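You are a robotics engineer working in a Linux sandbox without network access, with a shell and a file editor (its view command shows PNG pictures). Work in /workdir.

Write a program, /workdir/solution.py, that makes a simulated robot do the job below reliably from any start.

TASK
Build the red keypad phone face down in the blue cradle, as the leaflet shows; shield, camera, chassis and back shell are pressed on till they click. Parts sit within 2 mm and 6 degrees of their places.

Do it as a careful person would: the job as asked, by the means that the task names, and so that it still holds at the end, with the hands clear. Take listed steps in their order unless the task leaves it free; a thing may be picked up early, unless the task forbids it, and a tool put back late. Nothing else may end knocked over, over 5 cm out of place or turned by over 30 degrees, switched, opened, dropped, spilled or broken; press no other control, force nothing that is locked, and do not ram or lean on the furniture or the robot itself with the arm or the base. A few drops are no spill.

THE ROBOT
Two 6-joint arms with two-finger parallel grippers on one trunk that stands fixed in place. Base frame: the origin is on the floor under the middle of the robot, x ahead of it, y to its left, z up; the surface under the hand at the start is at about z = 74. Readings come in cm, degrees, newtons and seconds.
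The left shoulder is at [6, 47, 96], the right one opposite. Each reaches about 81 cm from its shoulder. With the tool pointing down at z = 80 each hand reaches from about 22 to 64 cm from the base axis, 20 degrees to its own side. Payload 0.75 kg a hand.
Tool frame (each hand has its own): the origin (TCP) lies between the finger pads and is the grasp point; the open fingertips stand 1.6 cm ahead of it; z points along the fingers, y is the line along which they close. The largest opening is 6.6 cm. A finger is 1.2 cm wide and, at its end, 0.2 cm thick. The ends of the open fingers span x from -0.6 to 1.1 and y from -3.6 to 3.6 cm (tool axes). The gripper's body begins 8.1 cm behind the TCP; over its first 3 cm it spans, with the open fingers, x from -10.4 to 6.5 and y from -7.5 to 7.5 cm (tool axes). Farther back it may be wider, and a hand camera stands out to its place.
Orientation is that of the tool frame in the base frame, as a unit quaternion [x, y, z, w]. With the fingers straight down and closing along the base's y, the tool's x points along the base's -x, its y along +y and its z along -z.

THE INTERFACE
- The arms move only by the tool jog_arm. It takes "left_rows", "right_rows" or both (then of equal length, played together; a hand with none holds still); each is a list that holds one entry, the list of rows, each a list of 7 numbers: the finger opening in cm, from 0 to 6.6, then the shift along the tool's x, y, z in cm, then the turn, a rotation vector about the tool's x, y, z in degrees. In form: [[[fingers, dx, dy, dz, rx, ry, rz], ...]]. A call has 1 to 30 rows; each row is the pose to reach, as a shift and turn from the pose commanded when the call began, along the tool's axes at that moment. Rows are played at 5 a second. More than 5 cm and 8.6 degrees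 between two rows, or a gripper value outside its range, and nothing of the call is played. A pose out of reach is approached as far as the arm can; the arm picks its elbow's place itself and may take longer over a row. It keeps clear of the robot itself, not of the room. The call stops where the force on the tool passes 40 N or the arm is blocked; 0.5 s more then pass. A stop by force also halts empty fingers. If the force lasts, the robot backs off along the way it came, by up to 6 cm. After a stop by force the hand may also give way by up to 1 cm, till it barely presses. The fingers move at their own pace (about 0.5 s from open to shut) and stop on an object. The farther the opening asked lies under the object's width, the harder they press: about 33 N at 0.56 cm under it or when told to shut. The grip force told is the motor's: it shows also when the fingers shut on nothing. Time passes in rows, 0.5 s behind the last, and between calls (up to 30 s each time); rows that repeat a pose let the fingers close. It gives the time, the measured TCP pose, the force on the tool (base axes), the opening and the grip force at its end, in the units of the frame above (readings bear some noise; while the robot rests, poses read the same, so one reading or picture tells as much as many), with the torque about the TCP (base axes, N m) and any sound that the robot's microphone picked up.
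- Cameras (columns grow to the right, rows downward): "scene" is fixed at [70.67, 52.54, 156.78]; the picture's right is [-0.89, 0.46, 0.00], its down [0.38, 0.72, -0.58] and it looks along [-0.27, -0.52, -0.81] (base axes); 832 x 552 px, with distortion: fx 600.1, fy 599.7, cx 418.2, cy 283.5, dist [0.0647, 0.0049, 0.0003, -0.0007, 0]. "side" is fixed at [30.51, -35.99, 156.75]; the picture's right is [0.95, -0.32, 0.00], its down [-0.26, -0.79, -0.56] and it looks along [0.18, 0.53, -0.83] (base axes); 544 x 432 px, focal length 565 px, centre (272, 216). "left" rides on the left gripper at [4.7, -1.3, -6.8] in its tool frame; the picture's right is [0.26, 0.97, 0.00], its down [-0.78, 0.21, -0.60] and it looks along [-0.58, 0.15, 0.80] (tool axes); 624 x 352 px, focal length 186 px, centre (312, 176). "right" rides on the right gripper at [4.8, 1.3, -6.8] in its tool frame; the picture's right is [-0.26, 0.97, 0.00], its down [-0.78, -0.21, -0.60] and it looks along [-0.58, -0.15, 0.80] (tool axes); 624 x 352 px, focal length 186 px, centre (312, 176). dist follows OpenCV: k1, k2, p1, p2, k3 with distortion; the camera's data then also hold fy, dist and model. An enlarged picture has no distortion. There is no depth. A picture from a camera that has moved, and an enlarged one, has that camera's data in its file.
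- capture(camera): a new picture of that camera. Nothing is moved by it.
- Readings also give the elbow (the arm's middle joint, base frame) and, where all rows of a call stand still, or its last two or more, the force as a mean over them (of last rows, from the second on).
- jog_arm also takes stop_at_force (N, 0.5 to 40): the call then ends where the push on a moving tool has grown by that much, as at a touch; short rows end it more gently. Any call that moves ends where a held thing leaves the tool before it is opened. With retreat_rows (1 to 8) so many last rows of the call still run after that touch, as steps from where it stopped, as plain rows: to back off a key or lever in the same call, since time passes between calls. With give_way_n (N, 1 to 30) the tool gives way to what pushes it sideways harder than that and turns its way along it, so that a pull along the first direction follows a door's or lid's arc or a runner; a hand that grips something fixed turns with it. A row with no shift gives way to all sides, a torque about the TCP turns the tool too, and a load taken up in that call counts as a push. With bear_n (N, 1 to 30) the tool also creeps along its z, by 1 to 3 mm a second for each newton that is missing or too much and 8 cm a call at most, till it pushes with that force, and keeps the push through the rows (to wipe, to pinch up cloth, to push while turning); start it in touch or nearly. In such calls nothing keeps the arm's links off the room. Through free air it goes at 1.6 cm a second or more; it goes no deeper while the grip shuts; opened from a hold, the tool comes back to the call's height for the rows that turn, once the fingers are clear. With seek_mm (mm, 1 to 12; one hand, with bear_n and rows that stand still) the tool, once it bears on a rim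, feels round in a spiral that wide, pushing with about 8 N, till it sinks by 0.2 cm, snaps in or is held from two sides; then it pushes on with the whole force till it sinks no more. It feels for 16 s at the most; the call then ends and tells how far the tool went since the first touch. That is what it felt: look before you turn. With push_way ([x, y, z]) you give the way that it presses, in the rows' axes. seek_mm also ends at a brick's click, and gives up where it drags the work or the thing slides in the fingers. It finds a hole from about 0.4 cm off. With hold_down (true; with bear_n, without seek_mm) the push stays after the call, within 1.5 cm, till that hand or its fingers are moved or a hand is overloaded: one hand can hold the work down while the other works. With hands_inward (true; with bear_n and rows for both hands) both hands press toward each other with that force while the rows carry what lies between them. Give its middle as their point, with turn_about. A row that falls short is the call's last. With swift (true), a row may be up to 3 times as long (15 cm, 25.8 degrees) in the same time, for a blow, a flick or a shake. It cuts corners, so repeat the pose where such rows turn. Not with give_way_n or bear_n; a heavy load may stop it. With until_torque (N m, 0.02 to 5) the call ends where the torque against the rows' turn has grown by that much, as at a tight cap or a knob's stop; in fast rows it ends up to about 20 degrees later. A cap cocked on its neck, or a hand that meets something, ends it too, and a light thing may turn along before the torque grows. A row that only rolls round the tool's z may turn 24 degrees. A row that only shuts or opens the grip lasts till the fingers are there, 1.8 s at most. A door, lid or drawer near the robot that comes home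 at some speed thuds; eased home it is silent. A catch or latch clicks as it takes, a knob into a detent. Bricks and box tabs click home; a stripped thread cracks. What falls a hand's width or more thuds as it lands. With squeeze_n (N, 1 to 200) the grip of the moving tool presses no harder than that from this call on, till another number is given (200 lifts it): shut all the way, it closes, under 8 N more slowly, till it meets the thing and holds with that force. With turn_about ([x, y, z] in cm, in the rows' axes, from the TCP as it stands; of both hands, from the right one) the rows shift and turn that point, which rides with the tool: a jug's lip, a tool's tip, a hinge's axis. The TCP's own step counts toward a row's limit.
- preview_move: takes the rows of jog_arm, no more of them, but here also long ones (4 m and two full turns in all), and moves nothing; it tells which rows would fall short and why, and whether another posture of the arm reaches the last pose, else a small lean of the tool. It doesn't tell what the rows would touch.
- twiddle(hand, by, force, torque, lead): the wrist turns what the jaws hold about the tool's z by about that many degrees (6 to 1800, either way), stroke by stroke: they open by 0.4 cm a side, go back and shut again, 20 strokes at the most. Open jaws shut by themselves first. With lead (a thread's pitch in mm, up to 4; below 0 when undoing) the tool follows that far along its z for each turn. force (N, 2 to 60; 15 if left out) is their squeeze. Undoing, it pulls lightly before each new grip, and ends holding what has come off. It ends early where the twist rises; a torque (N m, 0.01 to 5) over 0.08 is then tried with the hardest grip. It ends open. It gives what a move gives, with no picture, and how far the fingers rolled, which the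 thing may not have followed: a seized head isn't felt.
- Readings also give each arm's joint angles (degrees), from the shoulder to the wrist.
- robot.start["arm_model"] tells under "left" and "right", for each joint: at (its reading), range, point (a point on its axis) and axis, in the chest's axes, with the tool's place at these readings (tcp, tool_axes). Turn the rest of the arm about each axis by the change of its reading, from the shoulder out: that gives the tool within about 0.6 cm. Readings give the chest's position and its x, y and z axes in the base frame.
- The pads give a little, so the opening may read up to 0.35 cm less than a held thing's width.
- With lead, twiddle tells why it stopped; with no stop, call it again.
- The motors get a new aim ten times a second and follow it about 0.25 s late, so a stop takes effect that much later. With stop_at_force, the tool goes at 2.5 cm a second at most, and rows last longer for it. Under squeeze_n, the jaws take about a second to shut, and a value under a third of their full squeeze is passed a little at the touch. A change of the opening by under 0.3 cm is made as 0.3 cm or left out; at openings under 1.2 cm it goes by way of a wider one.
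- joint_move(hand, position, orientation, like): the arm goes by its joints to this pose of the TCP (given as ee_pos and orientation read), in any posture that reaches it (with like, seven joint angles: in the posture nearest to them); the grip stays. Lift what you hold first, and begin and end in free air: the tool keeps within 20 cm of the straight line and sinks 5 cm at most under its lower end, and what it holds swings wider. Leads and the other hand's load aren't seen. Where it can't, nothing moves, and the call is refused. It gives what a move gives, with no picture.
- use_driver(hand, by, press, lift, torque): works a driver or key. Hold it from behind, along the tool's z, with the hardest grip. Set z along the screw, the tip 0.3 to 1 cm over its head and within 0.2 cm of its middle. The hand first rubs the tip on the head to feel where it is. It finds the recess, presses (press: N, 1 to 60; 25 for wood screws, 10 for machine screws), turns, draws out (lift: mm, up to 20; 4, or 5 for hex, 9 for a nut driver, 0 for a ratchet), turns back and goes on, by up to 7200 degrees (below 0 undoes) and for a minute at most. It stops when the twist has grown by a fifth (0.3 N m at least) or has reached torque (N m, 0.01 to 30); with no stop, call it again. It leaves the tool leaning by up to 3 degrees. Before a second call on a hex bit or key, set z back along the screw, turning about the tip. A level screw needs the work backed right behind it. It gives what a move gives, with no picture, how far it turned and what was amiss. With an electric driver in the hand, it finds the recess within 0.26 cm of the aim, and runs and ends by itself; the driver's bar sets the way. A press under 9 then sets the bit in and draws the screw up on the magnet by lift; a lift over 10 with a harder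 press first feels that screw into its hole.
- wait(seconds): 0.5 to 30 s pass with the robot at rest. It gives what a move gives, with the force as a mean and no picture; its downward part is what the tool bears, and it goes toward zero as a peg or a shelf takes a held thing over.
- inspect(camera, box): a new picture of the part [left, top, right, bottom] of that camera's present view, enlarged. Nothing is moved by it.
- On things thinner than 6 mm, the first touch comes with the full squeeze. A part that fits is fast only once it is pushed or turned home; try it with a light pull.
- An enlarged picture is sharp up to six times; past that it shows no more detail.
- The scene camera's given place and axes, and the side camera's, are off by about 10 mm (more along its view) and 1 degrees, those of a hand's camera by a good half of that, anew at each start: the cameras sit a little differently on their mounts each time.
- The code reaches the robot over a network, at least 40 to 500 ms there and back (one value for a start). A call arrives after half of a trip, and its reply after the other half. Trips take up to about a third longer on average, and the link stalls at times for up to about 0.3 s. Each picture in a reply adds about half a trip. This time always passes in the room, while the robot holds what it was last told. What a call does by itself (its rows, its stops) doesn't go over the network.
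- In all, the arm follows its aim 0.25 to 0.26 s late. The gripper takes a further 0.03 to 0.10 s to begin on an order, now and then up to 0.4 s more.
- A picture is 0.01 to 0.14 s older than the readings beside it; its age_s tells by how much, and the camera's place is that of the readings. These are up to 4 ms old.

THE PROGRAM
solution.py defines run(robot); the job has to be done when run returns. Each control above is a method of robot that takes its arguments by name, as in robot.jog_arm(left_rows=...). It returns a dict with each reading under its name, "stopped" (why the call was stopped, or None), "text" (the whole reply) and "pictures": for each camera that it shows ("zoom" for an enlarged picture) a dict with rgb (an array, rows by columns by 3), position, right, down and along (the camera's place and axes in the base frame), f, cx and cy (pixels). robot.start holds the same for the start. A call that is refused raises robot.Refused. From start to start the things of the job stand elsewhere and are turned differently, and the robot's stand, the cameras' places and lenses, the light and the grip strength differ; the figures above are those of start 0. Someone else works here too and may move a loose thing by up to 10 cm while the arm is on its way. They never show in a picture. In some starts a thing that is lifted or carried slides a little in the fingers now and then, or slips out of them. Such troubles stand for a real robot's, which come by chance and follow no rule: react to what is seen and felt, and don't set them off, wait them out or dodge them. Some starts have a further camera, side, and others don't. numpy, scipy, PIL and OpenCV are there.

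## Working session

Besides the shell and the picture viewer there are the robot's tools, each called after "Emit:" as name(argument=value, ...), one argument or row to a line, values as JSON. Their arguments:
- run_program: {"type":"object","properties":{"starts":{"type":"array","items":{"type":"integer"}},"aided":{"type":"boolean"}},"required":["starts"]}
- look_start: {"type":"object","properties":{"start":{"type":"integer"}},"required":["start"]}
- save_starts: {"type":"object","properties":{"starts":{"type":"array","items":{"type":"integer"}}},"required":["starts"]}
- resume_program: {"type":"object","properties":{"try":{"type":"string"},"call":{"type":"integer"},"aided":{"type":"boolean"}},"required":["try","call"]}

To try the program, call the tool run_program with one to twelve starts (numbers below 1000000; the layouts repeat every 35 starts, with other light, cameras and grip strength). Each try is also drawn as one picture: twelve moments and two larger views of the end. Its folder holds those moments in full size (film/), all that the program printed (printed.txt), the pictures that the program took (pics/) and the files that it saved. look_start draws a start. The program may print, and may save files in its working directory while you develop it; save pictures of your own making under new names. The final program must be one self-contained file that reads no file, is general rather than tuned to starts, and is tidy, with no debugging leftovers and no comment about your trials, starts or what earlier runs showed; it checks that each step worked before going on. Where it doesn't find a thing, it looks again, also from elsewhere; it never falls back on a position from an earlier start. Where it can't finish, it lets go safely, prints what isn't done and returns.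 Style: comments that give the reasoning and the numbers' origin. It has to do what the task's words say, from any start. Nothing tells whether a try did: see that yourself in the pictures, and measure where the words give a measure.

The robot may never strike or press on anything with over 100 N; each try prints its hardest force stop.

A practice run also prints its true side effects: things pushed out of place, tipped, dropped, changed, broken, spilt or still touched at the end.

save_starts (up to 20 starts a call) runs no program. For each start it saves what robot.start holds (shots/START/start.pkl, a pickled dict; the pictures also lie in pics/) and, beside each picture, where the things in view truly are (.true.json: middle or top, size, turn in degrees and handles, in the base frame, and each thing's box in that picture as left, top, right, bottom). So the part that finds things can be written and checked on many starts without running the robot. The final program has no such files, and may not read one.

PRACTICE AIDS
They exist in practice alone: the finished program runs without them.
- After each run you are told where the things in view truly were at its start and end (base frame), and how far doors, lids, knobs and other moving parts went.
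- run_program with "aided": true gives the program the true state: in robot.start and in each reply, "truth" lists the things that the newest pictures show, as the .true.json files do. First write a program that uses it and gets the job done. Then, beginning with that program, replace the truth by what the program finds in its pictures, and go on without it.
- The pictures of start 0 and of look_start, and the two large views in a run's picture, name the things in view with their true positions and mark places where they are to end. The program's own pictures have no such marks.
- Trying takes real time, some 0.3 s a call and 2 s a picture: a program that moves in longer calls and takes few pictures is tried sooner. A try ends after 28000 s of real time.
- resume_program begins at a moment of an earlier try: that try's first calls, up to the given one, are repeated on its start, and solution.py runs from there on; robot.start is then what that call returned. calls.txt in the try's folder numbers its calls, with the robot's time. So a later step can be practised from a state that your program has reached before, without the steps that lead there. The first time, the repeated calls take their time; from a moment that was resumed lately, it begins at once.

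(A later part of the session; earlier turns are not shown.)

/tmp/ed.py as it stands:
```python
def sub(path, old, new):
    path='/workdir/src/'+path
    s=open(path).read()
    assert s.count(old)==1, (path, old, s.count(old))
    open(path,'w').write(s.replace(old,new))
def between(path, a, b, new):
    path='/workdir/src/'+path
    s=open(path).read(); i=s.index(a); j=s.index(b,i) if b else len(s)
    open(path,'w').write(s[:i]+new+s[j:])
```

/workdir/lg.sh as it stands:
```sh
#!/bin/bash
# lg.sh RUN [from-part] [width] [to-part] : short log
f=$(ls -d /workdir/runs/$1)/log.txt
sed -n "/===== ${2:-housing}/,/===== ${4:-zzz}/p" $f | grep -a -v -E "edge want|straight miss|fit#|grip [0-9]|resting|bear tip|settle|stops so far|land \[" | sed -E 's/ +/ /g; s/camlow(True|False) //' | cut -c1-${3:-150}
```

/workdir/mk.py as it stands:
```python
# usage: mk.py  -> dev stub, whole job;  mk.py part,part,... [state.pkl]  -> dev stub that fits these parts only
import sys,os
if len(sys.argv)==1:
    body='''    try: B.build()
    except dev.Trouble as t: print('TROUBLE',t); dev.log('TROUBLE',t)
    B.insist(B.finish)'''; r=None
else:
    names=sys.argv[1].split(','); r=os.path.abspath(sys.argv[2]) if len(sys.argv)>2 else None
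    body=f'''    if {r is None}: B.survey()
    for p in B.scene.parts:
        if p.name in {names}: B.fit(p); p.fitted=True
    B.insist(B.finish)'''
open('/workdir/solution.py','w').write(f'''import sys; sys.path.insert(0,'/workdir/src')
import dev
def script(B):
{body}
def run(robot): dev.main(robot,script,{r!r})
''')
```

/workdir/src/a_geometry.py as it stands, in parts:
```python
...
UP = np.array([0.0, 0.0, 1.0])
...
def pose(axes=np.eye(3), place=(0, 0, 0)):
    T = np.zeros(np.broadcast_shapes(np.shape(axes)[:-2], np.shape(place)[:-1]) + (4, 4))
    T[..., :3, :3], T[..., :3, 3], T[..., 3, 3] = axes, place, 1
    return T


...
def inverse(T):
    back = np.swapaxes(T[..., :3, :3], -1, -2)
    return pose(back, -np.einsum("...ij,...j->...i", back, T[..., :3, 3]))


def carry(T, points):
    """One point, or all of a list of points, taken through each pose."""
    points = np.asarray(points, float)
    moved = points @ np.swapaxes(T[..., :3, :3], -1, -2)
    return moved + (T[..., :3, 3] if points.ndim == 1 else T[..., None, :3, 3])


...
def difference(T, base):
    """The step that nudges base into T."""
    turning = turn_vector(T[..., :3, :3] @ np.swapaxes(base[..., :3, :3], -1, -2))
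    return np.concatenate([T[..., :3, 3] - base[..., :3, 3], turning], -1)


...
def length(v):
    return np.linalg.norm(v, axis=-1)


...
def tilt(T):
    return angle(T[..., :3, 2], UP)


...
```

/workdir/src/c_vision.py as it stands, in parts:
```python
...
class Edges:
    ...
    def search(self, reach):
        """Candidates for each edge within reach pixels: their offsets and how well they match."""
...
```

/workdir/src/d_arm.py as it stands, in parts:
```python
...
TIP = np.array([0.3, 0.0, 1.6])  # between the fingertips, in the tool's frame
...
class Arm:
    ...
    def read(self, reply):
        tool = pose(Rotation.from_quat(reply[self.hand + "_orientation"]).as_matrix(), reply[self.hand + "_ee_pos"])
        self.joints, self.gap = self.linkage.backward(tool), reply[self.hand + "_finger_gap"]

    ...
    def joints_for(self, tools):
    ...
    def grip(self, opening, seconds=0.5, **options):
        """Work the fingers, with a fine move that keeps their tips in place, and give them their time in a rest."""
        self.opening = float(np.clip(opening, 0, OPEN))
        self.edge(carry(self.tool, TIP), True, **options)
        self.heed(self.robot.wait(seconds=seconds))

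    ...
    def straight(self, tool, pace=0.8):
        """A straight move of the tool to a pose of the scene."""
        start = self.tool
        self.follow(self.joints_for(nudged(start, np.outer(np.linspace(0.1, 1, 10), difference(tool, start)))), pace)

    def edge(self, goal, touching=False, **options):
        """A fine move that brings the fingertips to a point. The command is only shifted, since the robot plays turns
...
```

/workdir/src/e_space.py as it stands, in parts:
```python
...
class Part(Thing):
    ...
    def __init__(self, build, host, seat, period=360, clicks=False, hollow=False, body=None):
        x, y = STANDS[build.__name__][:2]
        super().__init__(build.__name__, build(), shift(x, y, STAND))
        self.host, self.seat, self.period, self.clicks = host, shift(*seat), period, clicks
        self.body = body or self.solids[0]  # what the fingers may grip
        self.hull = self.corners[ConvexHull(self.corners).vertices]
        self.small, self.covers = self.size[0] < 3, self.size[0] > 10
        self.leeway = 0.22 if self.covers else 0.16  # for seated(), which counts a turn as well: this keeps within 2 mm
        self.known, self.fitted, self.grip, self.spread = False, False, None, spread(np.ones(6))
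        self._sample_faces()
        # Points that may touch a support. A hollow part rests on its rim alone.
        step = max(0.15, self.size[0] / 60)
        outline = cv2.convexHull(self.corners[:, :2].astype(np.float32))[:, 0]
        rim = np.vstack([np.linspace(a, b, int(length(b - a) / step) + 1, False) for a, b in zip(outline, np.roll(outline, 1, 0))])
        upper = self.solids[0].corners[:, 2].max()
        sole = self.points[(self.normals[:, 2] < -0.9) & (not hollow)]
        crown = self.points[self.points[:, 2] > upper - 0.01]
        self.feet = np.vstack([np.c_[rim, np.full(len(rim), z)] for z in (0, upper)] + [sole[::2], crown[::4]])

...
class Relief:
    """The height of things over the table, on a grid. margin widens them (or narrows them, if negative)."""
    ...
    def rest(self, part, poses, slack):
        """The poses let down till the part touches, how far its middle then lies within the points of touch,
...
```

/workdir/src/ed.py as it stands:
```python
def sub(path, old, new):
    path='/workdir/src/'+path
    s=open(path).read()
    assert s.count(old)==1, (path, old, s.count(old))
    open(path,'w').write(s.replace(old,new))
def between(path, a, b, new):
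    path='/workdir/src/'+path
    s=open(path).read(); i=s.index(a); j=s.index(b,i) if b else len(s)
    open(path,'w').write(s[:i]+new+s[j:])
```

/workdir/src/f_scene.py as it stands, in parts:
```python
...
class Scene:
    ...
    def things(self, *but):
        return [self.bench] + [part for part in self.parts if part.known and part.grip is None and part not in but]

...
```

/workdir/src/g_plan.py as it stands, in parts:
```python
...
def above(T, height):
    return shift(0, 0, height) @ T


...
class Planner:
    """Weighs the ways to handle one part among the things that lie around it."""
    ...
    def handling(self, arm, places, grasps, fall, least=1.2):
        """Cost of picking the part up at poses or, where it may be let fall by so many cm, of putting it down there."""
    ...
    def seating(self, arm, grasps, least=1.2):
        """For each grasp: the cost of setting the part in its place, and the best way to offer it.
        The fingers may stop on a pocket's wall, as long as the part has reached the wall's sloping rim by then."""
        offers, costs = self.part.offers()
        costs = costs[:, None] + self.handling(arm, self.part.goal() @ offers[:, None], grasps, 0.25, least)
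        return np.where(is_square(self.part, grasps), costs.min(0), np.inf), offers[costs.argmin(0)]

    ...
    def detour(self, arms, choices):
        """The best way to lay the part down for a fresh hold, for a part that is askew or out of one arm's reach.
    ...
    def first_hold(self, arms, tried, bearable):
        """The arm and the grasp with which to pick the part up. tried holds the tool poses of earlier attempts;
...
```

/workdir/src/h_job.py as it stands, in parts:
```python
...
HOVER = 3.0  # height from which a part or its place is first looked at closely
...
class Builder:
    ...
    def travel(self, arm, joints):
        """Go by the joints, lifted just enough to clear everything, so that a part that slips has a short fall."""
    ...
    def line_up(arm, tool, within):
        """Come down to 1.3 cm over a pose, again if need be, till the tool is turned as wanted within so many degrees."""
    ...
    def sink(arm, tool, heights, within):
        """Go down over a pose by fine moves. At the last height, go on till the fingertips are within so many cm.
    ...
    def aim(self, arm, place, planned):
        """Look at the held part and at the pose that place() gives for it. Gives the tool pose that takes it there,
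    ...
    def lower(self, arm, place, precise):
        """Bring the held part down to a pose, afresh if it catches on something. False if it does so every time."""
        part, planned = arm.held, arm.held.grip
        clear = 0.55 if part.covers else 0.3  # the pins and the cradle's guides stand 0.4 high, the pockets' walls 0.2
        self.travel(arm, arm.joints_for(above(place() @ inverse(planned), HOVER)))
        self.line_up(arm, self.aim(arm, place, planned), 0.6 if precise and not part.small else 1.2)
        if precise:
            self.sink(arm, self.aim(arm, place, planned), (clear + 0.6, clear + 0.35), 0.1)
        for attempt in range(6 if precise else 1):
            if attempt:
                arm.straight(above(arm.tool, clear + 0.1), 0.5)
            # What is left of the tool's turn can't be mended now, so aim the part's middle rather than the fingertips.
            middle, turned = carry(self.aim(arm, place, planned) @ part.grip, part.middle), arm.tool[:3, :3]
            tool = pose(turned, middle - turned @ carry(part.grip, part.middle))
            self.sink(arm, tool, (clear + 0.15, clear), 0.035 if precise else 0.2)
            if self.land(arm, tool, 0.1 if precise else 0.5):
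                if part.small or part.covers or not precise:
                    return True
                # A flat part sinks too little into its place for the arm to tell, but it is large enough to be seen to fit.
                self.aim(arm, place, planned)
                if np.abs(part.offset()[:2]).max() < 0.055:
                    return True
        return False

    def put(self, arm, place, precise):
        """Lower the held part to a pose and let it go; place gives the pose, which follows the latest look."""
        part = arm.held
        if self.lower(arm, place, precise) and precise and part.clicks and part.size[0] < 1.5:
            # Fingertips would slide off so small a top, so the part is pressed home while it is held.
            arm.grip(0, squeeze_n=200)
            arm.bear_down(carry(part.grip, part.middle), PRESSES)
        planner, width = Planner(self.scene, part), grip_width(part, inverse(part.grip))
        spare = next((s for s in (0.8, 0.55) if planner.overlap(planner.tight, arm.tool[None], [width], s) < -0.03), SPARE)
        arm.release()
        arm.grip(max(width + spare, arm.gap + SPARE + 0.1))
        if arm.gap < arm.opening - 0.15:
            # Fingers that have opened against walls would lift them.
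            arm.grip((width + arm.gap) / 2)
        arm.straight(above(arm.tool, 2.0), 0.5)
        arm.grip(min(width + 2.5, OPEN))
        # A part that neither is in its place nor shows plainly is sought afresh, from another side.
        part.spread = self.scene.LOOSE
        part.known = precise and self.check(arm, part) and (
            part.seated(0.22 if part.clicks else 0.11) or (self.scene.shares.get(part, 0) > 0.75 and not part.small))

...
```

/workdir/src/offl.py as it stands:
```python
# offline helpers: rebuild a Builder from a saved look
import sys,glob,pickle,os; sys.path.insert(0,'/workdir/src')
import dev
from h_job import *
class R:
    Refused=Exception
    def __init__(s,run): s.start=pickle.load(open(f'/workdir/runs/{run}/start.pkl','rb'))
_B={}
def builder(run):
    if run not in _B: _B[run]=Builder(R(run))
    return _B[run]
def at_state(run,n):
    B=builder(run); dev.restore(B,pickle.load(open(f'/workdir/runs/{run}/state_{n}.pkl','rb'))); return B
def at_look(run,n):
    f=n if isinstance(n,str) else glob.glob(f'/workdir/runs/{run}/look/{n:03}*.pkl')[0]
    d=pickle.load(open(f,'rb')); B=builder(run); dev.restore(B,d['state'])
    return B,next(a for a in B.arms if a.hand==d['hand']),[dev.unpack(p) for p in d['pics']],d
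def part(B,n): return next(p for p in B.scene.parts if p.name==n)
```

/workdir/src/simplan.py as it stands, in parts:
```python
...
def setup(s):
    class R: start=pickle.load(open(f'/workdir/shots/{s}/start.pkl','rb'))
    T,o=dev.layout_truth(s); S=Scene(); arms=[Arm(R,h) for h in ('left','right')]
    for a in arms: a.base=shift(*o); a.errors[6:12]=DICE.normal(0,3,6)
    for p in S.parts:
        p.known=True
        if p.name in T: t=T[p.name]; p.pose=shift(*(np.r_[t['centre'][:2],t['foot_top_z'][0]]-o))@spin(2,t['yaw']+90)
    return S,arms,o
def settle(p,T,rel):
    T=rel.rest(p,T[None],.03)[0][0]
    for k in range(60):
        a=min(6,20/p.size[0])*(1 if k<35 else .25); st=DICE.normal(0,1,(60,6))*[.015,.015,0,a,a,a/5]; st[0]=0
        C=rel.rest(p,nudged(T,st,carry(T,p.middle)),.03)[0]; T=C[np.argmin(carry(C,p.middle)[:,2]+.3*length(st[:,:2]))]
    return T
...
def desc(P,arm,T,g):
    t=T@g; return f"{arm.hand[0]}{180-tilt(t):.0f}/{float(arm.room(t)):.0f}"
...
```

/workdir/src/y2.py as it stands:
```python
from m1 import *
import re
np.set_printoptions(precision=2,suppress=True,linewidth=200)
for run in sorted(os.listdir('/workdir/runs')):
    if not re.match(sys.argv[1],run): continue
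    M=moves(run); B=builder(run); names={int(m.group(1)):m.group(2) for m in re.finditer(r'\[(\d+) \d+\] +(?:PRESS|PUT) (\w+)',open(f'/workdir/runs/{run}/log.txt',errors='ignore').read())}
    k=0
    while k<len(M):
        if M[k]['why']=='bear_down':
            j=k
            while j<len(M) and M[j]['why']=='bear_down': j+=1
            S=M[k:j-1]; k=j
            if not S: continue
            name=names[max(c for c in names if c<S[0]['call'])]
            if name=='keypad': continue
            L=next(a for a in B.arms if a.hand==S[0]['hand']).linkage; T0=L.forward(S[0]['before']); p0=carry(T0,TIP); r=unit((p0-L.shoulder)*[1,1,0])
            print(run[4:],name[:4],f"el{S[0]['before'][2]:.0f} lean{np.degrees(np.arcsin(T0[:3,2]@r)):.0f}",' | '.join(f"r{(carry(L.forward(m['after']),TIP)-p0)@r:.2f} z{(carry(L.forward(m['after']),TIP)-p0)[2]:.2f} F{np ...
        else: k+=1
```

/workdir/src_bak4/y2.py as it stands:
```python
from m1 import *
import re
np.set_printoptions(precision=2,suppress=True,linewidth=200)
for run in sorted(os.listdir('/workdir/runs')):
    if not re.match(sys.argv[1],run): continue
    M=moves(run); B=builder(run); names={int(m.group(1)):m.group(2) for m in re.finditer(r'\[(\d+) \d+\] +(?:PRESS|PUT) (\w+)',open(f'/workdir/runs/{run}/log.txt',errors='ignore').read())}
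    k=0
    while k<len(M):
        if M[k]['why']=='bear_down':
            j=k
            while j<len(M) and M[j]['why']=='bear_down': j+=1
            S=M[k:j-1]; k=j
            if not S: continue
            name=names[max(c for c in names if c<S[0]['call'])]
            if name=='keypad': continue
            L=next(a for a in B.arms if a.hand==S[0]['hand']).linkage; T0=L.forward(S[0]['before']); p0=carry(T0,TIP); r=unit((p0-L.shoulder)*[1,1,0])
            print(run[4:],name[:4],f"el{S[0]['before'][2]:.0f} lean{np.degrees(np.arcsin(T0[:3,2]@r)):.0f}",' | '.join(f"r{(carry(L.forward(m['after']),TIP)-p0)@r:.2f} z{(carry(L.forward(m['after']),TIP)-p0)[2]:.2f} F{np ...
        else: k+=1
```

```bash
cd /workdir && python3 src/brief.py '035*'; ./lg.sh 035_start49 keypad 160; ./py src/y2.py 035
```

```text
035_start49 451 housi@110:PlS^~S board@224:PrS^^^hPlxPlxPlS
035_start68 494 keypa@129:PlS^ board@238:PrS^[slip]hPlxPlxPlxPlS camer@386:PrdhPlS!c
[177 200] ===== keypad
[177 200] PICK keypad (-6.04 10.01 1.10 h-0.2 t0.1) left lean4 room28.7 tip [0. 0.6 0.37] z0.34 w4.20
[198 228] picked True True gap 4.13 vs plan [ 0.02 -0.01 0.11 0.7 0.36 -0.44]
[198 228] PUT keypad (-2.90 0.01 1.41 h0.1 t0.1) True room9.1
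[201 231] aim [ 0.14 -0.03 3.01 -0.21 -0.53 0.39] raised 0.0
[204 233] aim [ 0.06 0.04 1.08 0.39 -0.07 0.04] raised -0.0
[208 236] aim [ 0.07 0.01 0.59 0.52 0.05 -0. ] raised 0.0
[217 242] aim [-0. 0.03 0.02 0.22 -0.14 -0.06] raised 0.0
[224 249] put done True True (-2.89 0.06 1.43 h0.2 t0.1) off [-0. 0.03 -0. -0.3 -0.07 0.01]
[224 249] ===== board
[224 249] PICK board (6.49 -10.03 1.12 h0.1 t0.2) right lean16 room11.4 tip [ 0.71 -0.39 0.3 ] z0.16 w2.63
[242 275] picked True True gap 2.53 vs plan [-0.01 0.11 0.02 -0.2 -0.77 -0.03]
[242 275] PUT board (0.01 0.03 2.03 h0.2 t0.3) True room6.2
[245 279] aim [-0.07 0.08 3.08 0.15 0.17 -0.02] raised 0.0
[248 281] aim [-0. 0.02 1.24 0.05 0.27 -0.05] raised 0.0
[255 288] aim [ 0.12 0.16 0.91 -0.35 0.46 0.12] raised -0.0
[263 298] land CAUGHT [-0.03 -0.06 0.2 ]
[266 300] refind board [ 0. 0.01 0.01 3.62 -0.1 0.09]
[266 300] aim [ 0.08 0.19 0.83 3.42 0.02 -0.14] raised 0.0
[276 310] land CAUGHT [0.08 0.07 0.33]
[279 311] aim [ 0.09 0.31 1.14 4. -0.14 -0.38] raised 0.0
[286 319] land CAUGHT [0.03 0.04 0.21]
[289 320] aim [ 0.04 0.15 0.73 4.8 -0.48 -0.78] raised 0.0
[303 334] put done True False (0.02 0.15 2.21 h-0.9 t6.3) off [ 0.06 0.16 0.17 5.96 0.69 -0.72]
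[303 334] hunt board
[306 337] find board True (0.02 0.24 2.07 h-1.0 t0.8)
[306 337] PICK board (0.02 0.24 2.07 h-1.0 t0.8) left lean12 room8.7 tip [0.71 0.49 0.2 ] z0.09 w2.63
[310 351] refind board [ 0.02 -0.05 0.13 4.4 0.26 -0.35]
[310 351] picked False True gap 6.59
[310 351] PICK board (0.01 0.16 2.22 h-0.8 t5.7) left lean17 room6.0 tip [-0.13 0. 0.23] z0.09 w1.82
[325 375] picked False True gap 0.0
[325 375] PICK board (-0.00 0.17 2.21 h-0.8 t5.8) left lean16 room9.6 tip [0.71 0.46 0.18] z-0.02 w2.63
[351 402] picked True True gap 2.51 vs plan [-0.02 -0.02 0.14 1.26 -0.67 0.16]
[351 402] PUT board (-0.03 0.03 2.06 h-0.1 t0.2) True room13.5
[354 404] aim [-0.04 0.23 2.69 0.36 0.22 -0.11] raised 0.0
[357 407] aim [-0.06 0.2 0.9 0.41 0.38 -0.02] raised 0.0
[361 410] aim [-0.04 0.12 0.82 0.42 0.56 -0.32] raised 0.0
[380 428] put done True True (-0.02 0.05 2.05 h0.1 t0.6) off [-0.04 0.02 -0.01 0.57 -0.02 0.19]
[380 428] ===== camera
[380 428] PICK camera (-2.11 -20.08 0.42 h21.8 t0.3) right lean20 room30.1 tip [-0. -0.06 0.36] z0.19 w1.20
[402 456] picked True True gap 1.12 vs plan [-0.01 0.09 0.12 0.18 -0.89 -0.03]
[402 456] PUT camera (4.79 0.05 2.19 h0.0 t5.0) True room3.9
[405 461] aim [-0.07 0.2 3.1 -0.25 0.75 0.24] raised 0.0
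[408 463] aim [-0.23 -0.1 0.52 -0.3 0.86 -0.15] raised 0.0
[413 466] aim [-0.03 0.08 0.79 0.03 0.48 -0.2 ] raised 0.0
[433 492] put done True True (4.72 -0.04 2.14 h2.8 t0.8) off [-0.02 -0.06 0. -0.08 -0.02 3.3 ]
[433 492] PRESS camera
[445 524] TEXT heard: snap
[451 529] pressed [1, 0] off [-0. -0.06 0.01 -0.02 -0.43 10.08]
start49 came el37 lean22 r-0.01 z-0.24 F3,14 | r-0.10 z-0.46 F5,21 | r-0.15 z-0.50 F1,25 | r-0.16 z-0.53 F8,32 [ 0.2   0.48 -0.45]
start49 came el48 lean18 r-0.03 z-0.07 F-0,11 | r-0.09 z-0.15 F-2,21 [-0.    0.28 -0.16]
start68 came el40 lean24 r0.01 z-0.23 F5,13 | r0.02 z-0.23 F4,16 | r0.01 z-0.23 F12,22 | r0.03 z-0.25 F8,28 [-0.14  0.18 -0.76]
start68 came el48 lean27 r-0.01 z-0.18 F0,11 [ 0.06  0.3  -0.43]
```

```bash
cd /workdir && for d in runs/0{26,31,32,35}_*; do awk -v D=$(basename $d) '/PUT /{on=($0~"PUT board" && $0~/\) True/)} on&&/ land /{l=$0; sub(/.*land/,"",l); L=L l} on&&/put done/{o=$0; sub(/.*off/,"",o); print D,L,"|",o; on=0; L=""}' $d/log.txt; done | sed -E 's/ +/ /g' | cut -c1-190; sed -n '/^\[255 /,/^\[287 /p' runs/035_start49/log.txt | sed -E 's/ +/ /g' | cut -c1-150
```

```text
026_start10 | [ 0.03 -0.02 -0. 0.19 0.07 0.24]
026_start11 | [-0.04 0. -0. 0.14 0.32 -0.1 ]
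026_start2 | [ 0.01 0.03 -0. 0.07 0.16 0.05]
026_start23 | [0.02 0.19 1.61 0.19 0.1 0.13]
026_start35 | [-0.02 0.02 -0. 0.14 0.08 -0.24]
026_start4 | [-0.05 -0.01 -0.01 0.4 -0.2 -0.2 ]
031_start16 [0.04 0.07 0.01] | [ 0.03 0.04 -0. 0.17 -0.05 -0.07]
032_start1 [ 0. -0.01 0.02] | [-0.02 -0.04 -0. 0.13 -0.12 0.15]
032_start14 CAUGHT [-0.1 0.16 0.27] CAUGHT [0.15 0.06 0.2 ] CAUGHT [0.19 0.03 0.17] | [ 0.31 -0.08 0.2 5.86 -0.24 -0.85]
032_start18 CAUGHT [0.11 0.08 0.17] CAUGHT [0.11 0.04 0.17] [-0.07 -0.04 -0.07] | [ 0.02 -0.04 -0. 0.02 0.08 -0.01]
032_start21 [0.07 0.06 0.06] | [ 0.05 0.05 -0. -0.39 -0.05 -0.01]
032_start25 [ 0.05 -0.09 0.12] | [-0.06 0.05 -0. 0.22 -0.2 -0.26]
032_start32 [ 0.08 -0. 0.04] | [-0.06 0.02 0.01 0. 0.35 -0.02]
032_start33 [ 0.04 -0.05 -0.04] | [-0.02 -0.02 0. 0.04 0.12 0.04]
032_start6 [0.01 0. 0.03] | [-0.01 -0.05 -0. 0.12 -0.02 -0.01]
032_start8 [-0.04 -0.01 0.01] | [-0.03 -0.05 0. -0.05 -0.16 0.16]
035_start49 CAUGHT [-0.03 -0.06 0.2 ] CAUGHT [0.08 0.07 0.33] CAUGHT [0.03 0.04 0.21] [0.02 0.04 0.12] | [ 0.06 0.16 0.17 5.96 0.69 -0.72]
035_start49 [ 0. -0.07 0.16] | [-0.04 0.02 -0.01 0.57 -0.02 0.19]
035_start68 CAUGHT [0.11 0.12 0.31] [-0.01 -0.02 0.01] | [ 0.01 0.05 -0.01 0.17 0.1 0.01]
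[255 288] fit#163 r agr0.77 inn [ 0. -0.01 0.01 -0.02 0.04 0.01] housi0.65 board0.72 grip [ 0. 0. 0. -0.06 -0.02 -0.05]
[255 288] aim [ 0.12 0.16 0.91 -0.35 0.46 0.12] raised -0.0
[256 290] edge want [-0.13 -0.16 -0.21] miss [0.03 0.03 0.21] F [-0.4, -1.4, -0.9]
[257 291] edge want [-0.03 -0.03 -0.36] miss [-0. 0.01 0.35] F [-1.5, -1.5, 1.0]
[258 292] edge want [ 0. -0.01 -0.35] miss [0.08 0.05 0.1 ] F [3.6, 2.7, 1.4]
[259 293] edge want [-0.08 -0.05 -0.1 ] miss [-0. -0.01 0.08] F [-4.1, -3.7, -0.5]
[260 295] edge want [ 0. 0.01 -0.53] miss [0.13 0.08 0.21] F [3.0, 3.4, 3.2]
[261 296] edge want [-0.13 -0.08 -0.33] miss [ 0.01 -0.02 0.23] F [0.2, 0.0, 0.3]
[262 297] edge want [-0.01 0.02 -0.23] miss [-0.04 -0.07 0.22] F [-3.4, -4.1, 1.3]
[263 298] edge want [ 0.04 0.07 -0.24] miss [-0.03 -0.06 0.24] F [-3.6, -4.5, 1.2]
[263 298] land CAUGHT [-0.03 -0.06 0.2 ]
[264 300] straight miss [ 0.1 0.11 -0.01 0.15 -0.33 -0.03] band [-0. 0.09 0.1 0.02 -0.08 -0.05]
[266 300] fit#164 r agr0.72 inn [-0.02 -0.03 -0.12 0.05 -0.04 -0.03] housi0.16 board0.53 grip [ 0.02 0. -0.01 -0.22 0.15 0.36]
[266 300] fit#165 r agr0.76 inn [-0. -0. 0. 0.01 -0. -0.01] housi0.71 board0.65 grip [ 0.13 -0. -0.08 0.07 8.36 0.21]
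[266 300] refind board [ 0. 0.01 0.01 3.62 -0.1 0.09]
[266 300] aim [ 0.08 0.19 0.83 3.42 0.02 -0.14] raised 0.0
[267 302] edge want [-0.08 -0.17 -0.12] miss [-0.02 -0.06 -0.28] F [7.6, 8.7, -1.8]
[268 303] edge want [0.02 0.06 0.13] miss [-0.03 -0.07 -0.13] F [4.0, 5.1, -1.5]
[269 303] edge want [0.03 0.07 0.13] miss [-0.03 -0.06 -0.09] F [4.1, 2.8, -2.4]
[270 304] edge want [0.03 0.06 0.09] miss [0.07 0.03 0.1 ] F [0.3, 0.7, -1.6]
[271 305] edge want [-0.07 -0.03 -0.1 ] miss [0.07 0.06 0.13] F [6.4, 5.5, -1.2]
[272 306] edge want [-0.07 -0.06 -0.13] miss [-0.03 -0.03 -0.13] F [8.8, 7.6, -2.3]
[273 307] edge want [ 0.03 0.03 -0.32] miss [ 0. -0.03 0.17] F [5.1, 5.8, -2.5]
[274 308] edge want [-0. 0.03 -0.29] miss [0.07 0.05 0.32] F [4.0, 4.7, -0.2]
[275 309] edge want [-0.07 -0.05 -0.32] miss [0.06 0.05 0.34] F [3.5, 4.6, -2.0]
[276 310] edge want [-0.06 -0.05 -0.36] miss [0.08 0.07 0.37] F [4.8, 4.1, -1.6]
[276 310] land CAUGHT [0.08 0.07 0.33]
[277 311] straight miss [-0.03 0.1 0. 0.09 0.23 0.06] band [-0. 0. 0.07 0.05 -0.01 0. ]
[279 311] fit#166 r agr0.78 inn [-0.02 0.06 0.09 0.1 0.04 0.21] board0.68 grip [ 0.01 0. -0.01 -0.01 0.12 0.04]
[279 311] aim [ 0.09 0.31 1.14 4. -0.14 -0.38] raised 0.0
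[280 313] edge want [-0.09 -0.29 -0.44] miss [ 0. -0.06 -0.21] F [7.1, 8.0, -2.2]
[281 314] edge want [-0. 0.06 0.06] miss [-0.03 -0.05 -0.06] F [0.8, 0.9, -2.0]
[282 315] edge want [0.03 0.05 0.06] miss [-0.03 -0.01 -0.02] F [0.7, -0.1, -2.1]
[283 316] edge want [ 0.03 0.01 -0.43] miss [0.03 0.04 0.24] F [7.0, 7.6, -2.0]
[284 317] edge want [-0.03 -0.04 -0.36] miss [0.03 0.05 0.22] F [7.2, 8.0, 0.7]
[285 318] edge want [-0.03 -0.05 -0.22] miss [0.03 0.04 0.21] F [4.6, 4.4, -1.1]
[286 319] edge want [-0.03 -0.04 -0.23] miss [0.03 0.04 0.25] F [3.9, 3.7, -1.2]
[286 319] land CAUGHT [0.03 0.04 0.21]
[287 320] straight miss [-0.04 0.02 -0.15 -0.07 0.21 0.22] band [-0.01 -0.06 0.1 0.09 -0.06 -0.05]
```

```bash
cd /workdir && sed -n '/===== camera/,$p' runs/035_start68/log.txt | sed -n '/PUT camera.*True/,$p' | grep -a -v -E "straight" | sed -E 's/ +/ /g' | cut -c1-160 | head -48; grep -a -E "PICK camera|picked" runs/035_start68/log.txt | tail -2 | cut -c1-170; grep -a -h "vs plan" runs/03[25]*/log.txt | sed -E 's/.*vs plan \[//; s/\]//' | awk '{n++; s+=$3; q+=$3*$3} END{print n, s/n, sqrt(q/n-s*s/n/n)}'
```

```text
[441 549] PUT camera (4.73 0.06 2.13 h-0.1 t0.3) True room4.1
[445 562] fit#162 l agr0.70 inn [ 0.02 -0.01 0.01 0.03 0.12 0.11] housi0.65 board0.75 camer0.68 grip [-0.01 0. 0. 0.04 -0.04 -0.04]
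[445 562] aim [ 0.01 -0.15 3.36 -0.28 0.09 0.11] raised 0.06
[448 564] fit#163 l agr0.64 inn [-0.02 -0.02 0.01 -0.01 -0.07 -0.01] housi0.57 board0.74 camer0.68 grip [-0. 0. 0. 0. 0.06 -0. ]
[448 564] aim [-0.3 0.15 1.07 -0.31 0.36 0.27] raised 0.05
[449 566] edge want [ 0.3 -0.15 -0.11] miss [-0.14 0.03 -0.04] F [-5.8, 6.3, 0.6]
[450 567] edge want [ 0.14 -0.03 -0.21] miss [0.05 0.18 0.13] F [-0.9, 2.0, 1.9]
[451 569] edge want [-0.05 -0.18 -0.13] miss [-0.12 0.02 -0.02] F [-0.8, 2.5, 0.6]
[452 570] edge want [ 0.12 -0.02 0.02] miss [-0.07 0.07 -0.01] F [-5.5, 5.7, 1.1]
[454 570] fit#164 l agr0.65 inn [-0.01 0.01 0.04 0.11 -0.15 0.03] housi0.59 board0.74 camer0.62 grip [-0. 0. 0.01 0. 0.01 0.01]
[454 570] aim [-0.14 0.16 0.71 0.08 0.36 0.2 ] raised 0.05
[455 572] edge want [ 0.14 -0.15 -0.2 ] miss [-0.14 0.11 -0.14] F [-2.8, 3.7, 0.5]
[456 573] edge want [ 0.14 -0.11 -0.01] miss [-0.09 0.02 -0.1 ] F [-5.0, 6.8, 1.5]
[457 574] edge want [ 0.09 -0.02 0.1 ] miss [ 0.06 -0.02 0.07] F [-1.8, 2.1, 1.1]
[458 575] edge want [-0.06 0.02 -0.07] miss [ 0.06 -0. 0.04] F [0.3, -0.8, -0.2]
[459 576] edge want [-0.06 0. -0.04] miss [ 0.06 0.02 -0.01] F [1.7, -2.5, 1.1]
[460 576] edge want [-0.06 -0.02 0.01] miss [ 0.05 -0.02 -0.04] F [3.0, -2.4, 1.4]
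[461 577] edge want [-0.05 0.02 0.04] miss [ 0.04 -0.02 -0.05] F [-2.6, 2.8, 1.5]
[462 578] edge want [-0.04 0.02 -0.15] miss [ 0.04 -0.03 0.15] F [-3.0, 4.0, 1.7]
[463 579] edge want [-0.04 0.03 -0.27] miss [ 0.04 -0.03 0.26] F [1.2, -1.0, 0.9]
[464 580] edge want [-0.04 0.03 -0.26] miss [ 0.04 -0.06 0.14] F [1.5, -1.8, 3.1]
[465 581] edge want [-0.04 0.06 -0.16] miss [ 0.04 -0.06 0.16] F [-0.2, -0.3, 2.6]
[465 581] land [ 0.04 -0.06 0.12]
[466 582] edge want [0. 0. 0.] miss [-0.01 0.02 0.12] F [-3.5, 4.0, 1.5]
[467 584] grip 0.0 gap 1.09 force 31.1 moved [-0.01 0.02 0.13]
[468 586] bear tip [4.73 0.08 2.62] F [4.2, -2.8, 13.2]
[469 588] bear tip [4.74 0.08 2.61] F [4.2, -0.6, 16.3]
[470 590] bear tip [4.74 0.1 2.6 ] F [10.6, -6.6, 21.5]
[471 592] bear tip [4.75 0.1 2.58] F [8.8, -2.6, 27.7]
[472 593] bear tip [4.7 0.07 2.76] F [3.7, -4.7, 0.8]
[473 594] edge want [0. 0. 0.] miss [-0.05 0.02 -0.09] F [-1.4, 2.1, 0.8]
[474 595] grip 2.0 gap 1.98 force 0.1 moved [-0.05 0.03 -0.11]
[476 599] edge want [0. 0. 0.] miss [-0.06 -0.01 -0.19] F [6.9, -7.3, -1.1]
[477 600] grip 3.7 gap 3.7 force 0.1 moved [-0.06 -0.01 -0.17]
[479 600] fit#165 l agr0.64 inn [ 0.02 0. -0.04 -0.13 0.13 -0. ] housi0.56 board0.71 camer0.63
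[479 600] fit#166 l agr0.64 inn [ 0. 0. 0. -0. 0.02 -0.01] housi0.55 board0.71 camer0.66
[479 600] settle camera was [-0.14 0. 0.18 -1.72 8.3 -0.85] 0.63 now 0.66
[479 600] put done True True (4.77 0.09 2.14 h0.0 t0.5) off [ 0.03 0.01 0. -0.07 0. -0.03]
[479 600] PRESS camera
[482 604] fit#167 l agr0.69 inn [0.04 0. 0.01 0.09 0.03 0.03] housi0.58 board0.72 camer0.73
[482 604] fit#168 l agr0.69 inn [ 0. 0. -0. -0.02 0. 0. ] housi0.57 board0.71 camer0.71
[482 604] settle camera was [-0.02 0.01 0. -0.33 0.11 0.19] 0.73 now 0.71
[484 608] edge want [ 0.09 0.06 -0.26] miss [-0.08 -0.07 -0.07] F [-5.7, 5.0, 1.3]
[485 609] edge want [ 0.08 0.07 -0.28] miss [0.02 0.09 0.15] F [-2.4, 1.2, 1.4]
[486 610] edge want [-0.02 -0.09 -0.15] miss [-0.05 0.02 0.14] F [0.8, 0.0, 0.7]
[487 611] edge want [ 0.05 -0.02 -0.39] miss [ 0.05 -0.15 0.13] F [2.1, -1.9, 4.3]
[488 613] TEXT heard: snap
[488 613] bear tip [ 5.13 -0.3 3.31] F [0.0, -0.6, 11.0]
[423 520]  PICK camera (-6.30 -8.42 1.10 h-92.8 t0.0) left lean36 camlowFalse room8.3 tip [ 0.09 -0.    0.38] z0.09 w1.20
[441 549]  picked True True gap 1.12 vs plan [-0.11  0.01  0.04  0.36  1.36  0.13]
191 -0.0174346 0.0720399
```

```bash
cd /workdir && cat > /tmp/gm.py <<'EOF'
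import re,glob,numpy as np,sys
np.set_printoptions(precision=3,suppress=True,linewidth=200)
for pat in sys.argv[1:]:
    D={'shut':[],'release':[],'free':[]}
    for d in sorted(glob.glob('/workdir/runs/'+pat)):
        L=open(d+'/log.txt',errors='ignore').read().split('=====',1)[1].split('\n'); last=''
        for l in L:
            m=re.search(r'grip ([\d.]+) gap .* moved \[(.*)\]',l)
            if m:
                v=np.array(m[2].split(),float); D['shut' if m[1]=='0.0' else 'release' if last=='land' else 'free'].append(v); last=''
            elif ' land' in l: last='land'
            elif 'straight' in l: last=''
    for k,v in D.items():
        v=np.array(v); print(pat,k,len(v),'lat rms',np.sqrt((v[:,:2]**2).sum(1).mean()).round(3),'z mean',v[:,2].mean().round(3),'sd',v[:,2].std().round(3))
EOF
python3 /tmp/gm.py '032*' '035*'
```

```text
032* shut 199 lat rms 0.122 z mean -0.025 sd 0.079
032* release 178 lat rms 0.121 z mean -0.079 sd 0.103
032* free 241 lat rms 0.107 z mean 0.231 sd 0.158
035* shut 14 lat rms 0.076 z mean 0.057 sd 0.095
035* release 8 lat rms 0.059 z mean 0.028 sd 0.084
035* free 16 lat rms 0.136 z mean 0.122 sd 0.227
```

```bash
cd /workdir && ./py - <<'EOF'
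from ed import *
sub('d_arm.py','''self.edge(carry(self.tool, TIP), True, **options)''','''self.edge(carry(self.tool, TIP) - 0.04 * UP, True, **options)''')
sub('d_arm.py','with a fine move that keeps their tips in place, and give them their time in a rest."""','with a fine move that keeps their tips in place and down, and give them their time in a rest."""')
sub('d_arm.py','> 0.45:','> 0.3:')
sub('e_space.py','''        self.leeway =''','''        self.pressed_in_hand = clicks and self.size[0] < 1.5  # fingertips would slide off so small a top
        self.leeway =''')
sub('g_plan.py','''as long as the part has reached the wall's sloping rim by then."""
        offers, costs = self.part.offers()
        costs = costs[:, None] + self.handling(arm, self.part.goal() @ offers[:, None], grasps, 0.25, least)''','''as long as the part has reached the wall's sloping rim by then;
        to press the part home, they should stay well above the wall."""
        offers, costs = self.part.offers()
        goal = above(self.part.goal(), -0.11 * self.part.pressed_in_hand)
        costs = costs[:, None] + self.handling(arm, goal @ offers[:, None], grasps, 0.25, least)''')
sub('h_job.py',''' and precise and part.clicks and part.size[0] < 1.5:
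            # Fingertips would slide off so small a top, so the part is pressed home while it is held.
''',''' and precise and part.pressed_in_hand:
''')
between('h_job.py','        self.travel(arm, arm.joints_for(above(place() @ inverse(planned)','            self.sink(arm, tool, (clear + 0.15','''        within = 0.6 if precise and not part.small else 1.2
        self.travel(arm, arm.joints_for(above(place() @ inverse(planned), HOVER)))
        for attempt in range(6 if precise else 1):
            if attempt:
                arm.straight(above(arm.tool, clear + 0.1), 0.5)
            tool = self.aim(arm, place, planned)
            # A part that has caught on something may have tilted in the fingers.
            if not attempt or length(difference(tool, arm.tool)[3:]) > 2 * within:
                self.line_up(arm, tool, within)
                if precise:
                    self.sink(arm, self.aim(arm, place, planned), (clear + 0.6, clear + 0.35), 0.1)
                tool = self.aim(arm, place, planned)
            # What is left of the tool's turn can't be mended now, so aim the part's middle rather than the fingertips.
            turned = arm.tool[:3, :3]
            tool = pose(turned, carry(tool @ part.grip, part.middle) - turned @ carry(part.grip, part.middle))
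''')
EOF
cat src/simplan.py | head -40
```

```text
# kinematic test of the planner: parts dropped along their way, handled till seated
from offl import *
import json,time
def setup(s):
    class R: start=pickle.load(open(f'/workdir/shots/{s}/start.pkl','rb'))
    T,o=dev.layout_truth(s); S=Scene(); arms=[Arm(R,h) for h in ('left','right')]
    for a in arms: a.base=shift(*o); a.errors[6:12]=DICE.normal(0,3,6)
    for p in S.parts:
        p.known=True
        if p.name in T: t=T[p.name]; p.pose=shift(*(np.r_[t['centre'][:2],t['foot_top_z'][0]]-o))@spin(2,t['yaw']+90)
    return S,arms,o
def settle(p,T,rel):
    T=rel.rest(p,T[None],.03)[0][0]
    for k in range(60):
        a=min(6,20/p.size[0])*(1 if k<35 else .25); st=DICE.normal(0,1,(60,6))*[.015,.015,0,a,a,a/5]; st[0]=0
        C=rel.rest(p,nudged(T,st,carry(T,p.middle)),.03)[0]; T=C[np.argmin(carry(C,p.middle)[:,2]+.3*length(st[:,:2]))]
    return T
def kind(T):
    t=tilt(T); return 'up' if t<4 else 'down' if t>176 else 'side' if abs(t-90)<4 else f'lean{t:.0f}'
def desc(P,arm,T,g):
    t=T@g; return f"{arm.hand[0]}{180-tilt(t):.0f}/{float(arm.room(t)):.0f}"
def handle(S,arms,p,most=7):
    txt=''; rel=Relief(S.things(p))
    for n in range(most):
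        P=Planner(S,p)
        try: arm,g=P.first_hold(arms,[],9+4*n)
        except Trouble as e: return None,txt+' NOHOLD'
        c,seat=P.seating(arm,g[None]); txt+=' '+desc(P,arm,p.pose,g)
        if c[0]<12+4*n: return n+1,txt+f' seat{c[0]:.0f}'
        c,_,_,pl=P.detour(arms,[(arm,g[None],np.zeros(1))])
        if pl is None: return None,txt+' NOPUT'
        p.pose=settle(p,pl,rel); txt+=f'>{kind(p.pose)}({p.pose[0,3]:.0f},{p.pose[1,3]:.0f})'
    return None,txt+' LONG'
if __name__=='__main__':
    mode,seed,N=sys.argv[1],int(sys.argv[2]),int(sys.argv[3]); rng=np.random.default_rng(seed); stats=[]; t0=time.time()
    for it in range(N):
        s=int(rng.integers(35)); S,arms,o=setup(s); k=int(rng.integers(14))
        if mode=='small': k=int(rng.choice([3,4,6,7,8,10,11]))
        if mode=='big': k=int(rng.choice([0,1,2,5,9,12,13]))
        for q in S.parts[:k]: q.pose=q.goal()
```

```bash
cd /workdir && cat > /tmp/t2.py <<'EOF'
from simplan import *
for s in (0,8,14,1,21,5,6,3,20,33,30,12):
    S,arms,o=setup(s); p=S.parts[7]
    for q in S.parts[:7]: q.pose=q.goal()
    rel=Relief(S.things(p)); p.pose=settle(p,p.pose,rel); txt=''
    for n in range(4):
        P=Planner(S,p); arm,g=P.first_hold(arms,[],9+3*n); c,seat=P.seating(arm,g[None]); txt+=' '+desc(P,arm,p.pose,g)+f' z{carry(g,TIP_CORNERS)[:,2].min():.2f}'
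        if c[0]<12+3*n: txt+=f' seat{c[0]:.1f} slant{tilt(seat[0]):.0f} tipz{carry(seat[0]@g,TIP_CORNERS)[:,2].min():.2f} '+desc(P,arm,p.goal()@seat[0],g); break
        c,_,_,pl=P.detour(arms,[(arm,g[None],np.zeros(1))]); p.pose=settle(p,pl,rel); txt+=' >'
    print(s,o[:2],txt)
EOF
./py /tmp/t2.py
```

```text
0 [46.5 12. ]  r12/15 z0.19 > l8/9 z0.32 seat0.2 slant0 tipz0.32 l8/14
8 [46.5  7. ]  r4/20 z0.26 > l12/10 z0.26 seat0.6 slant0 tipz0.26 l12/10
14 [46.5  2. ]  r12/26 z0.19 > l28/5 z0.19 seat2.4 slant0 tipz0.19 l28/8
1 [46.5 -3. ]  r16/15 z0.26 seat1.4 slant0 tipz0.26 r16/5
21 [51.5 12. ]  r4/11 z0.26 > l12/5 z0.26 seat0.7 slant0 tipz0.26 l12/9
5 [51.5  7. ]  r4/13 z0.19 > l32/6 z0.19 seat2.8 slant0 tipz0.19 l32/6
6 [51.5  2. ]  r0/5 z0.26 > l40/3 z0.26 seat1.0 slant0 tipz0.26 l40/8
3 [51.5 -3. ]  r12/13 z0.19 > r32/12 z0.19 seat4.2 slant5 tipz0.24 r37/3
20 [51.5 -3. ]  r28/10 z0.19 seat4.3 slant5 tipz0.23 r33/3
33 [51.5  2. ]  r8/13 z0.26 > l40/6 z0.26 seat2.3 slant0 tipz0.26 l40/3
30 [51.5 -3. ]  r12/11 z0.09 > r28/16 z0.19 seat4.2 slant5 tipz0.23 r33/3
12 [51.5  2. ]  r12/19 z0.09 > l40/8 z0.26 seat1.7 slant0 tipz0.26 l40/5
```

```bash
cd /workdir && sed -n '/    def aim/,/    def deliver/p' src/h_job.py; python3 mk.py
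```

```text
    def aim(self, arm, place, planned):
        """Look at the held part and at the pose that place() gives for it. Gives the tool pose that takes it there,
        raised till the fingers have room. Raises Stopped if the hold is no longer the planned one."""
        part, seen = arm.held, self.hold_seen
        lost = not self.in_hand(arm, 3 + 0.6 * part.size[1]) and seen
        slip = difference(part.grip, planned)
        if lost or length(slip[:3]) > 0.3 or length(slip[3:]) > 6:
            raise Stopped
        planner, tool = Planner(self.scene, part), place() @ inverse(part.grip)
        return above(tool, np.clip(planner.overlap(planner.tight, tool[None], [arm.gap])[0], 0, 0.3))

    def lower(self, arm, place, precise):
        """Bring the held part down to a pose, afresh if it catches on something. False if it does so every time."""
        part, planned = arm.held, arm.held.grip
        clear = 0.55 if part.covers else 0.3  # the pins and the cradle's guides stand 0.4 high, the pockets' walls 0.2
        within = 0.6 if precise and not part.small else 1.2
        self.travel(arm, arm.joints_for(above(place() @ inverse(planned), HOVER)))
        for attempt in range(6 if precise else 1):
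            if attempt:
                arm.straight(above(arm.tool, clear + 0.1), 0.5)
            tool = self.aim(arm, place, planned)
            # A part that has caught on something may have tilted in the fingers.
            if not attempt or length(difference(tool, arm.tool)[3:]) > 2 * within:
                self.line_up(arm, tool, within)
                if precise:
                    self.sink(arm, self.aim(arm, place, planned), (clear + 0.6, clear + 0.35), 0.1)
                tool = self.aim(arm, place, planned)
            # What is left of the tool's turn can't be mended now, so aim the part's middle rather than the fingertips.
            turned = arm.tool[:3, :3]
            tool = pose(turned, carry(tool @ part.grip, part.middle) - turned @ carry(part.grip, part.middle))
            self.sink(arm, tool, (clear + 0.15, clear), 0.035 if precise else 0.2)
            if self.land(arm, tool, 0.1 if precise else 0.5):
                if part.small or part.covers or not precise:
                    return True
                # A flat part sinks too little into its place for the arm to tell, but it is large enough to be seen to fit.
                self.aim(arm, place, planned)
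                if np.abs(part.offset()[:2]).max() < 0.055:
                    return True
        return False

    def put(self, arm, place, precise):
        """Lower the held part to a pose and let it go; place gives the pose, which follows the latest look."""
        part = arm.held
        if self.lower(arm, place, precise) and precise and part.pressed_in_hand:
            arm.grip(0, squeeze_n=200)
            arm.bear_down(carry(part.grip, part.middle), PRESSES)
        planner, width = Planner(self.scene, part), grip_width(part, inverse(part.grip))
        spare = next((s for s in (0.8, 0.55) if planner.overlap(planner.tight, arm.tool[None], [width], s) < -0.03), SPARE)
        arm.release()
        arm.grip(max(width + spare, arm.gap + SPARE + 0.1))
        if arm.gap < arm.opening - 0.15:
            # Fingers that have opened against walls would lift them.
            arm.grip((width + arm.gap) / 2)
        arm.straight(above(arm.tool, 2.0), 0.5)
        arm.grip(min(width + 2.5, OPEN))
        # A part that neither is in its place nor shows plainly is sought afresh, from another side.
        part.spread = self.scene.LOOSE
        part.known = precise and self.check(arm, part) and (
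            part.seated(0.22 if part.clicks else 0.11) or (self.scene.shares.get(part, 0) > 0.75 and not part.small))

    def deliver(self, arm, bearable):
```

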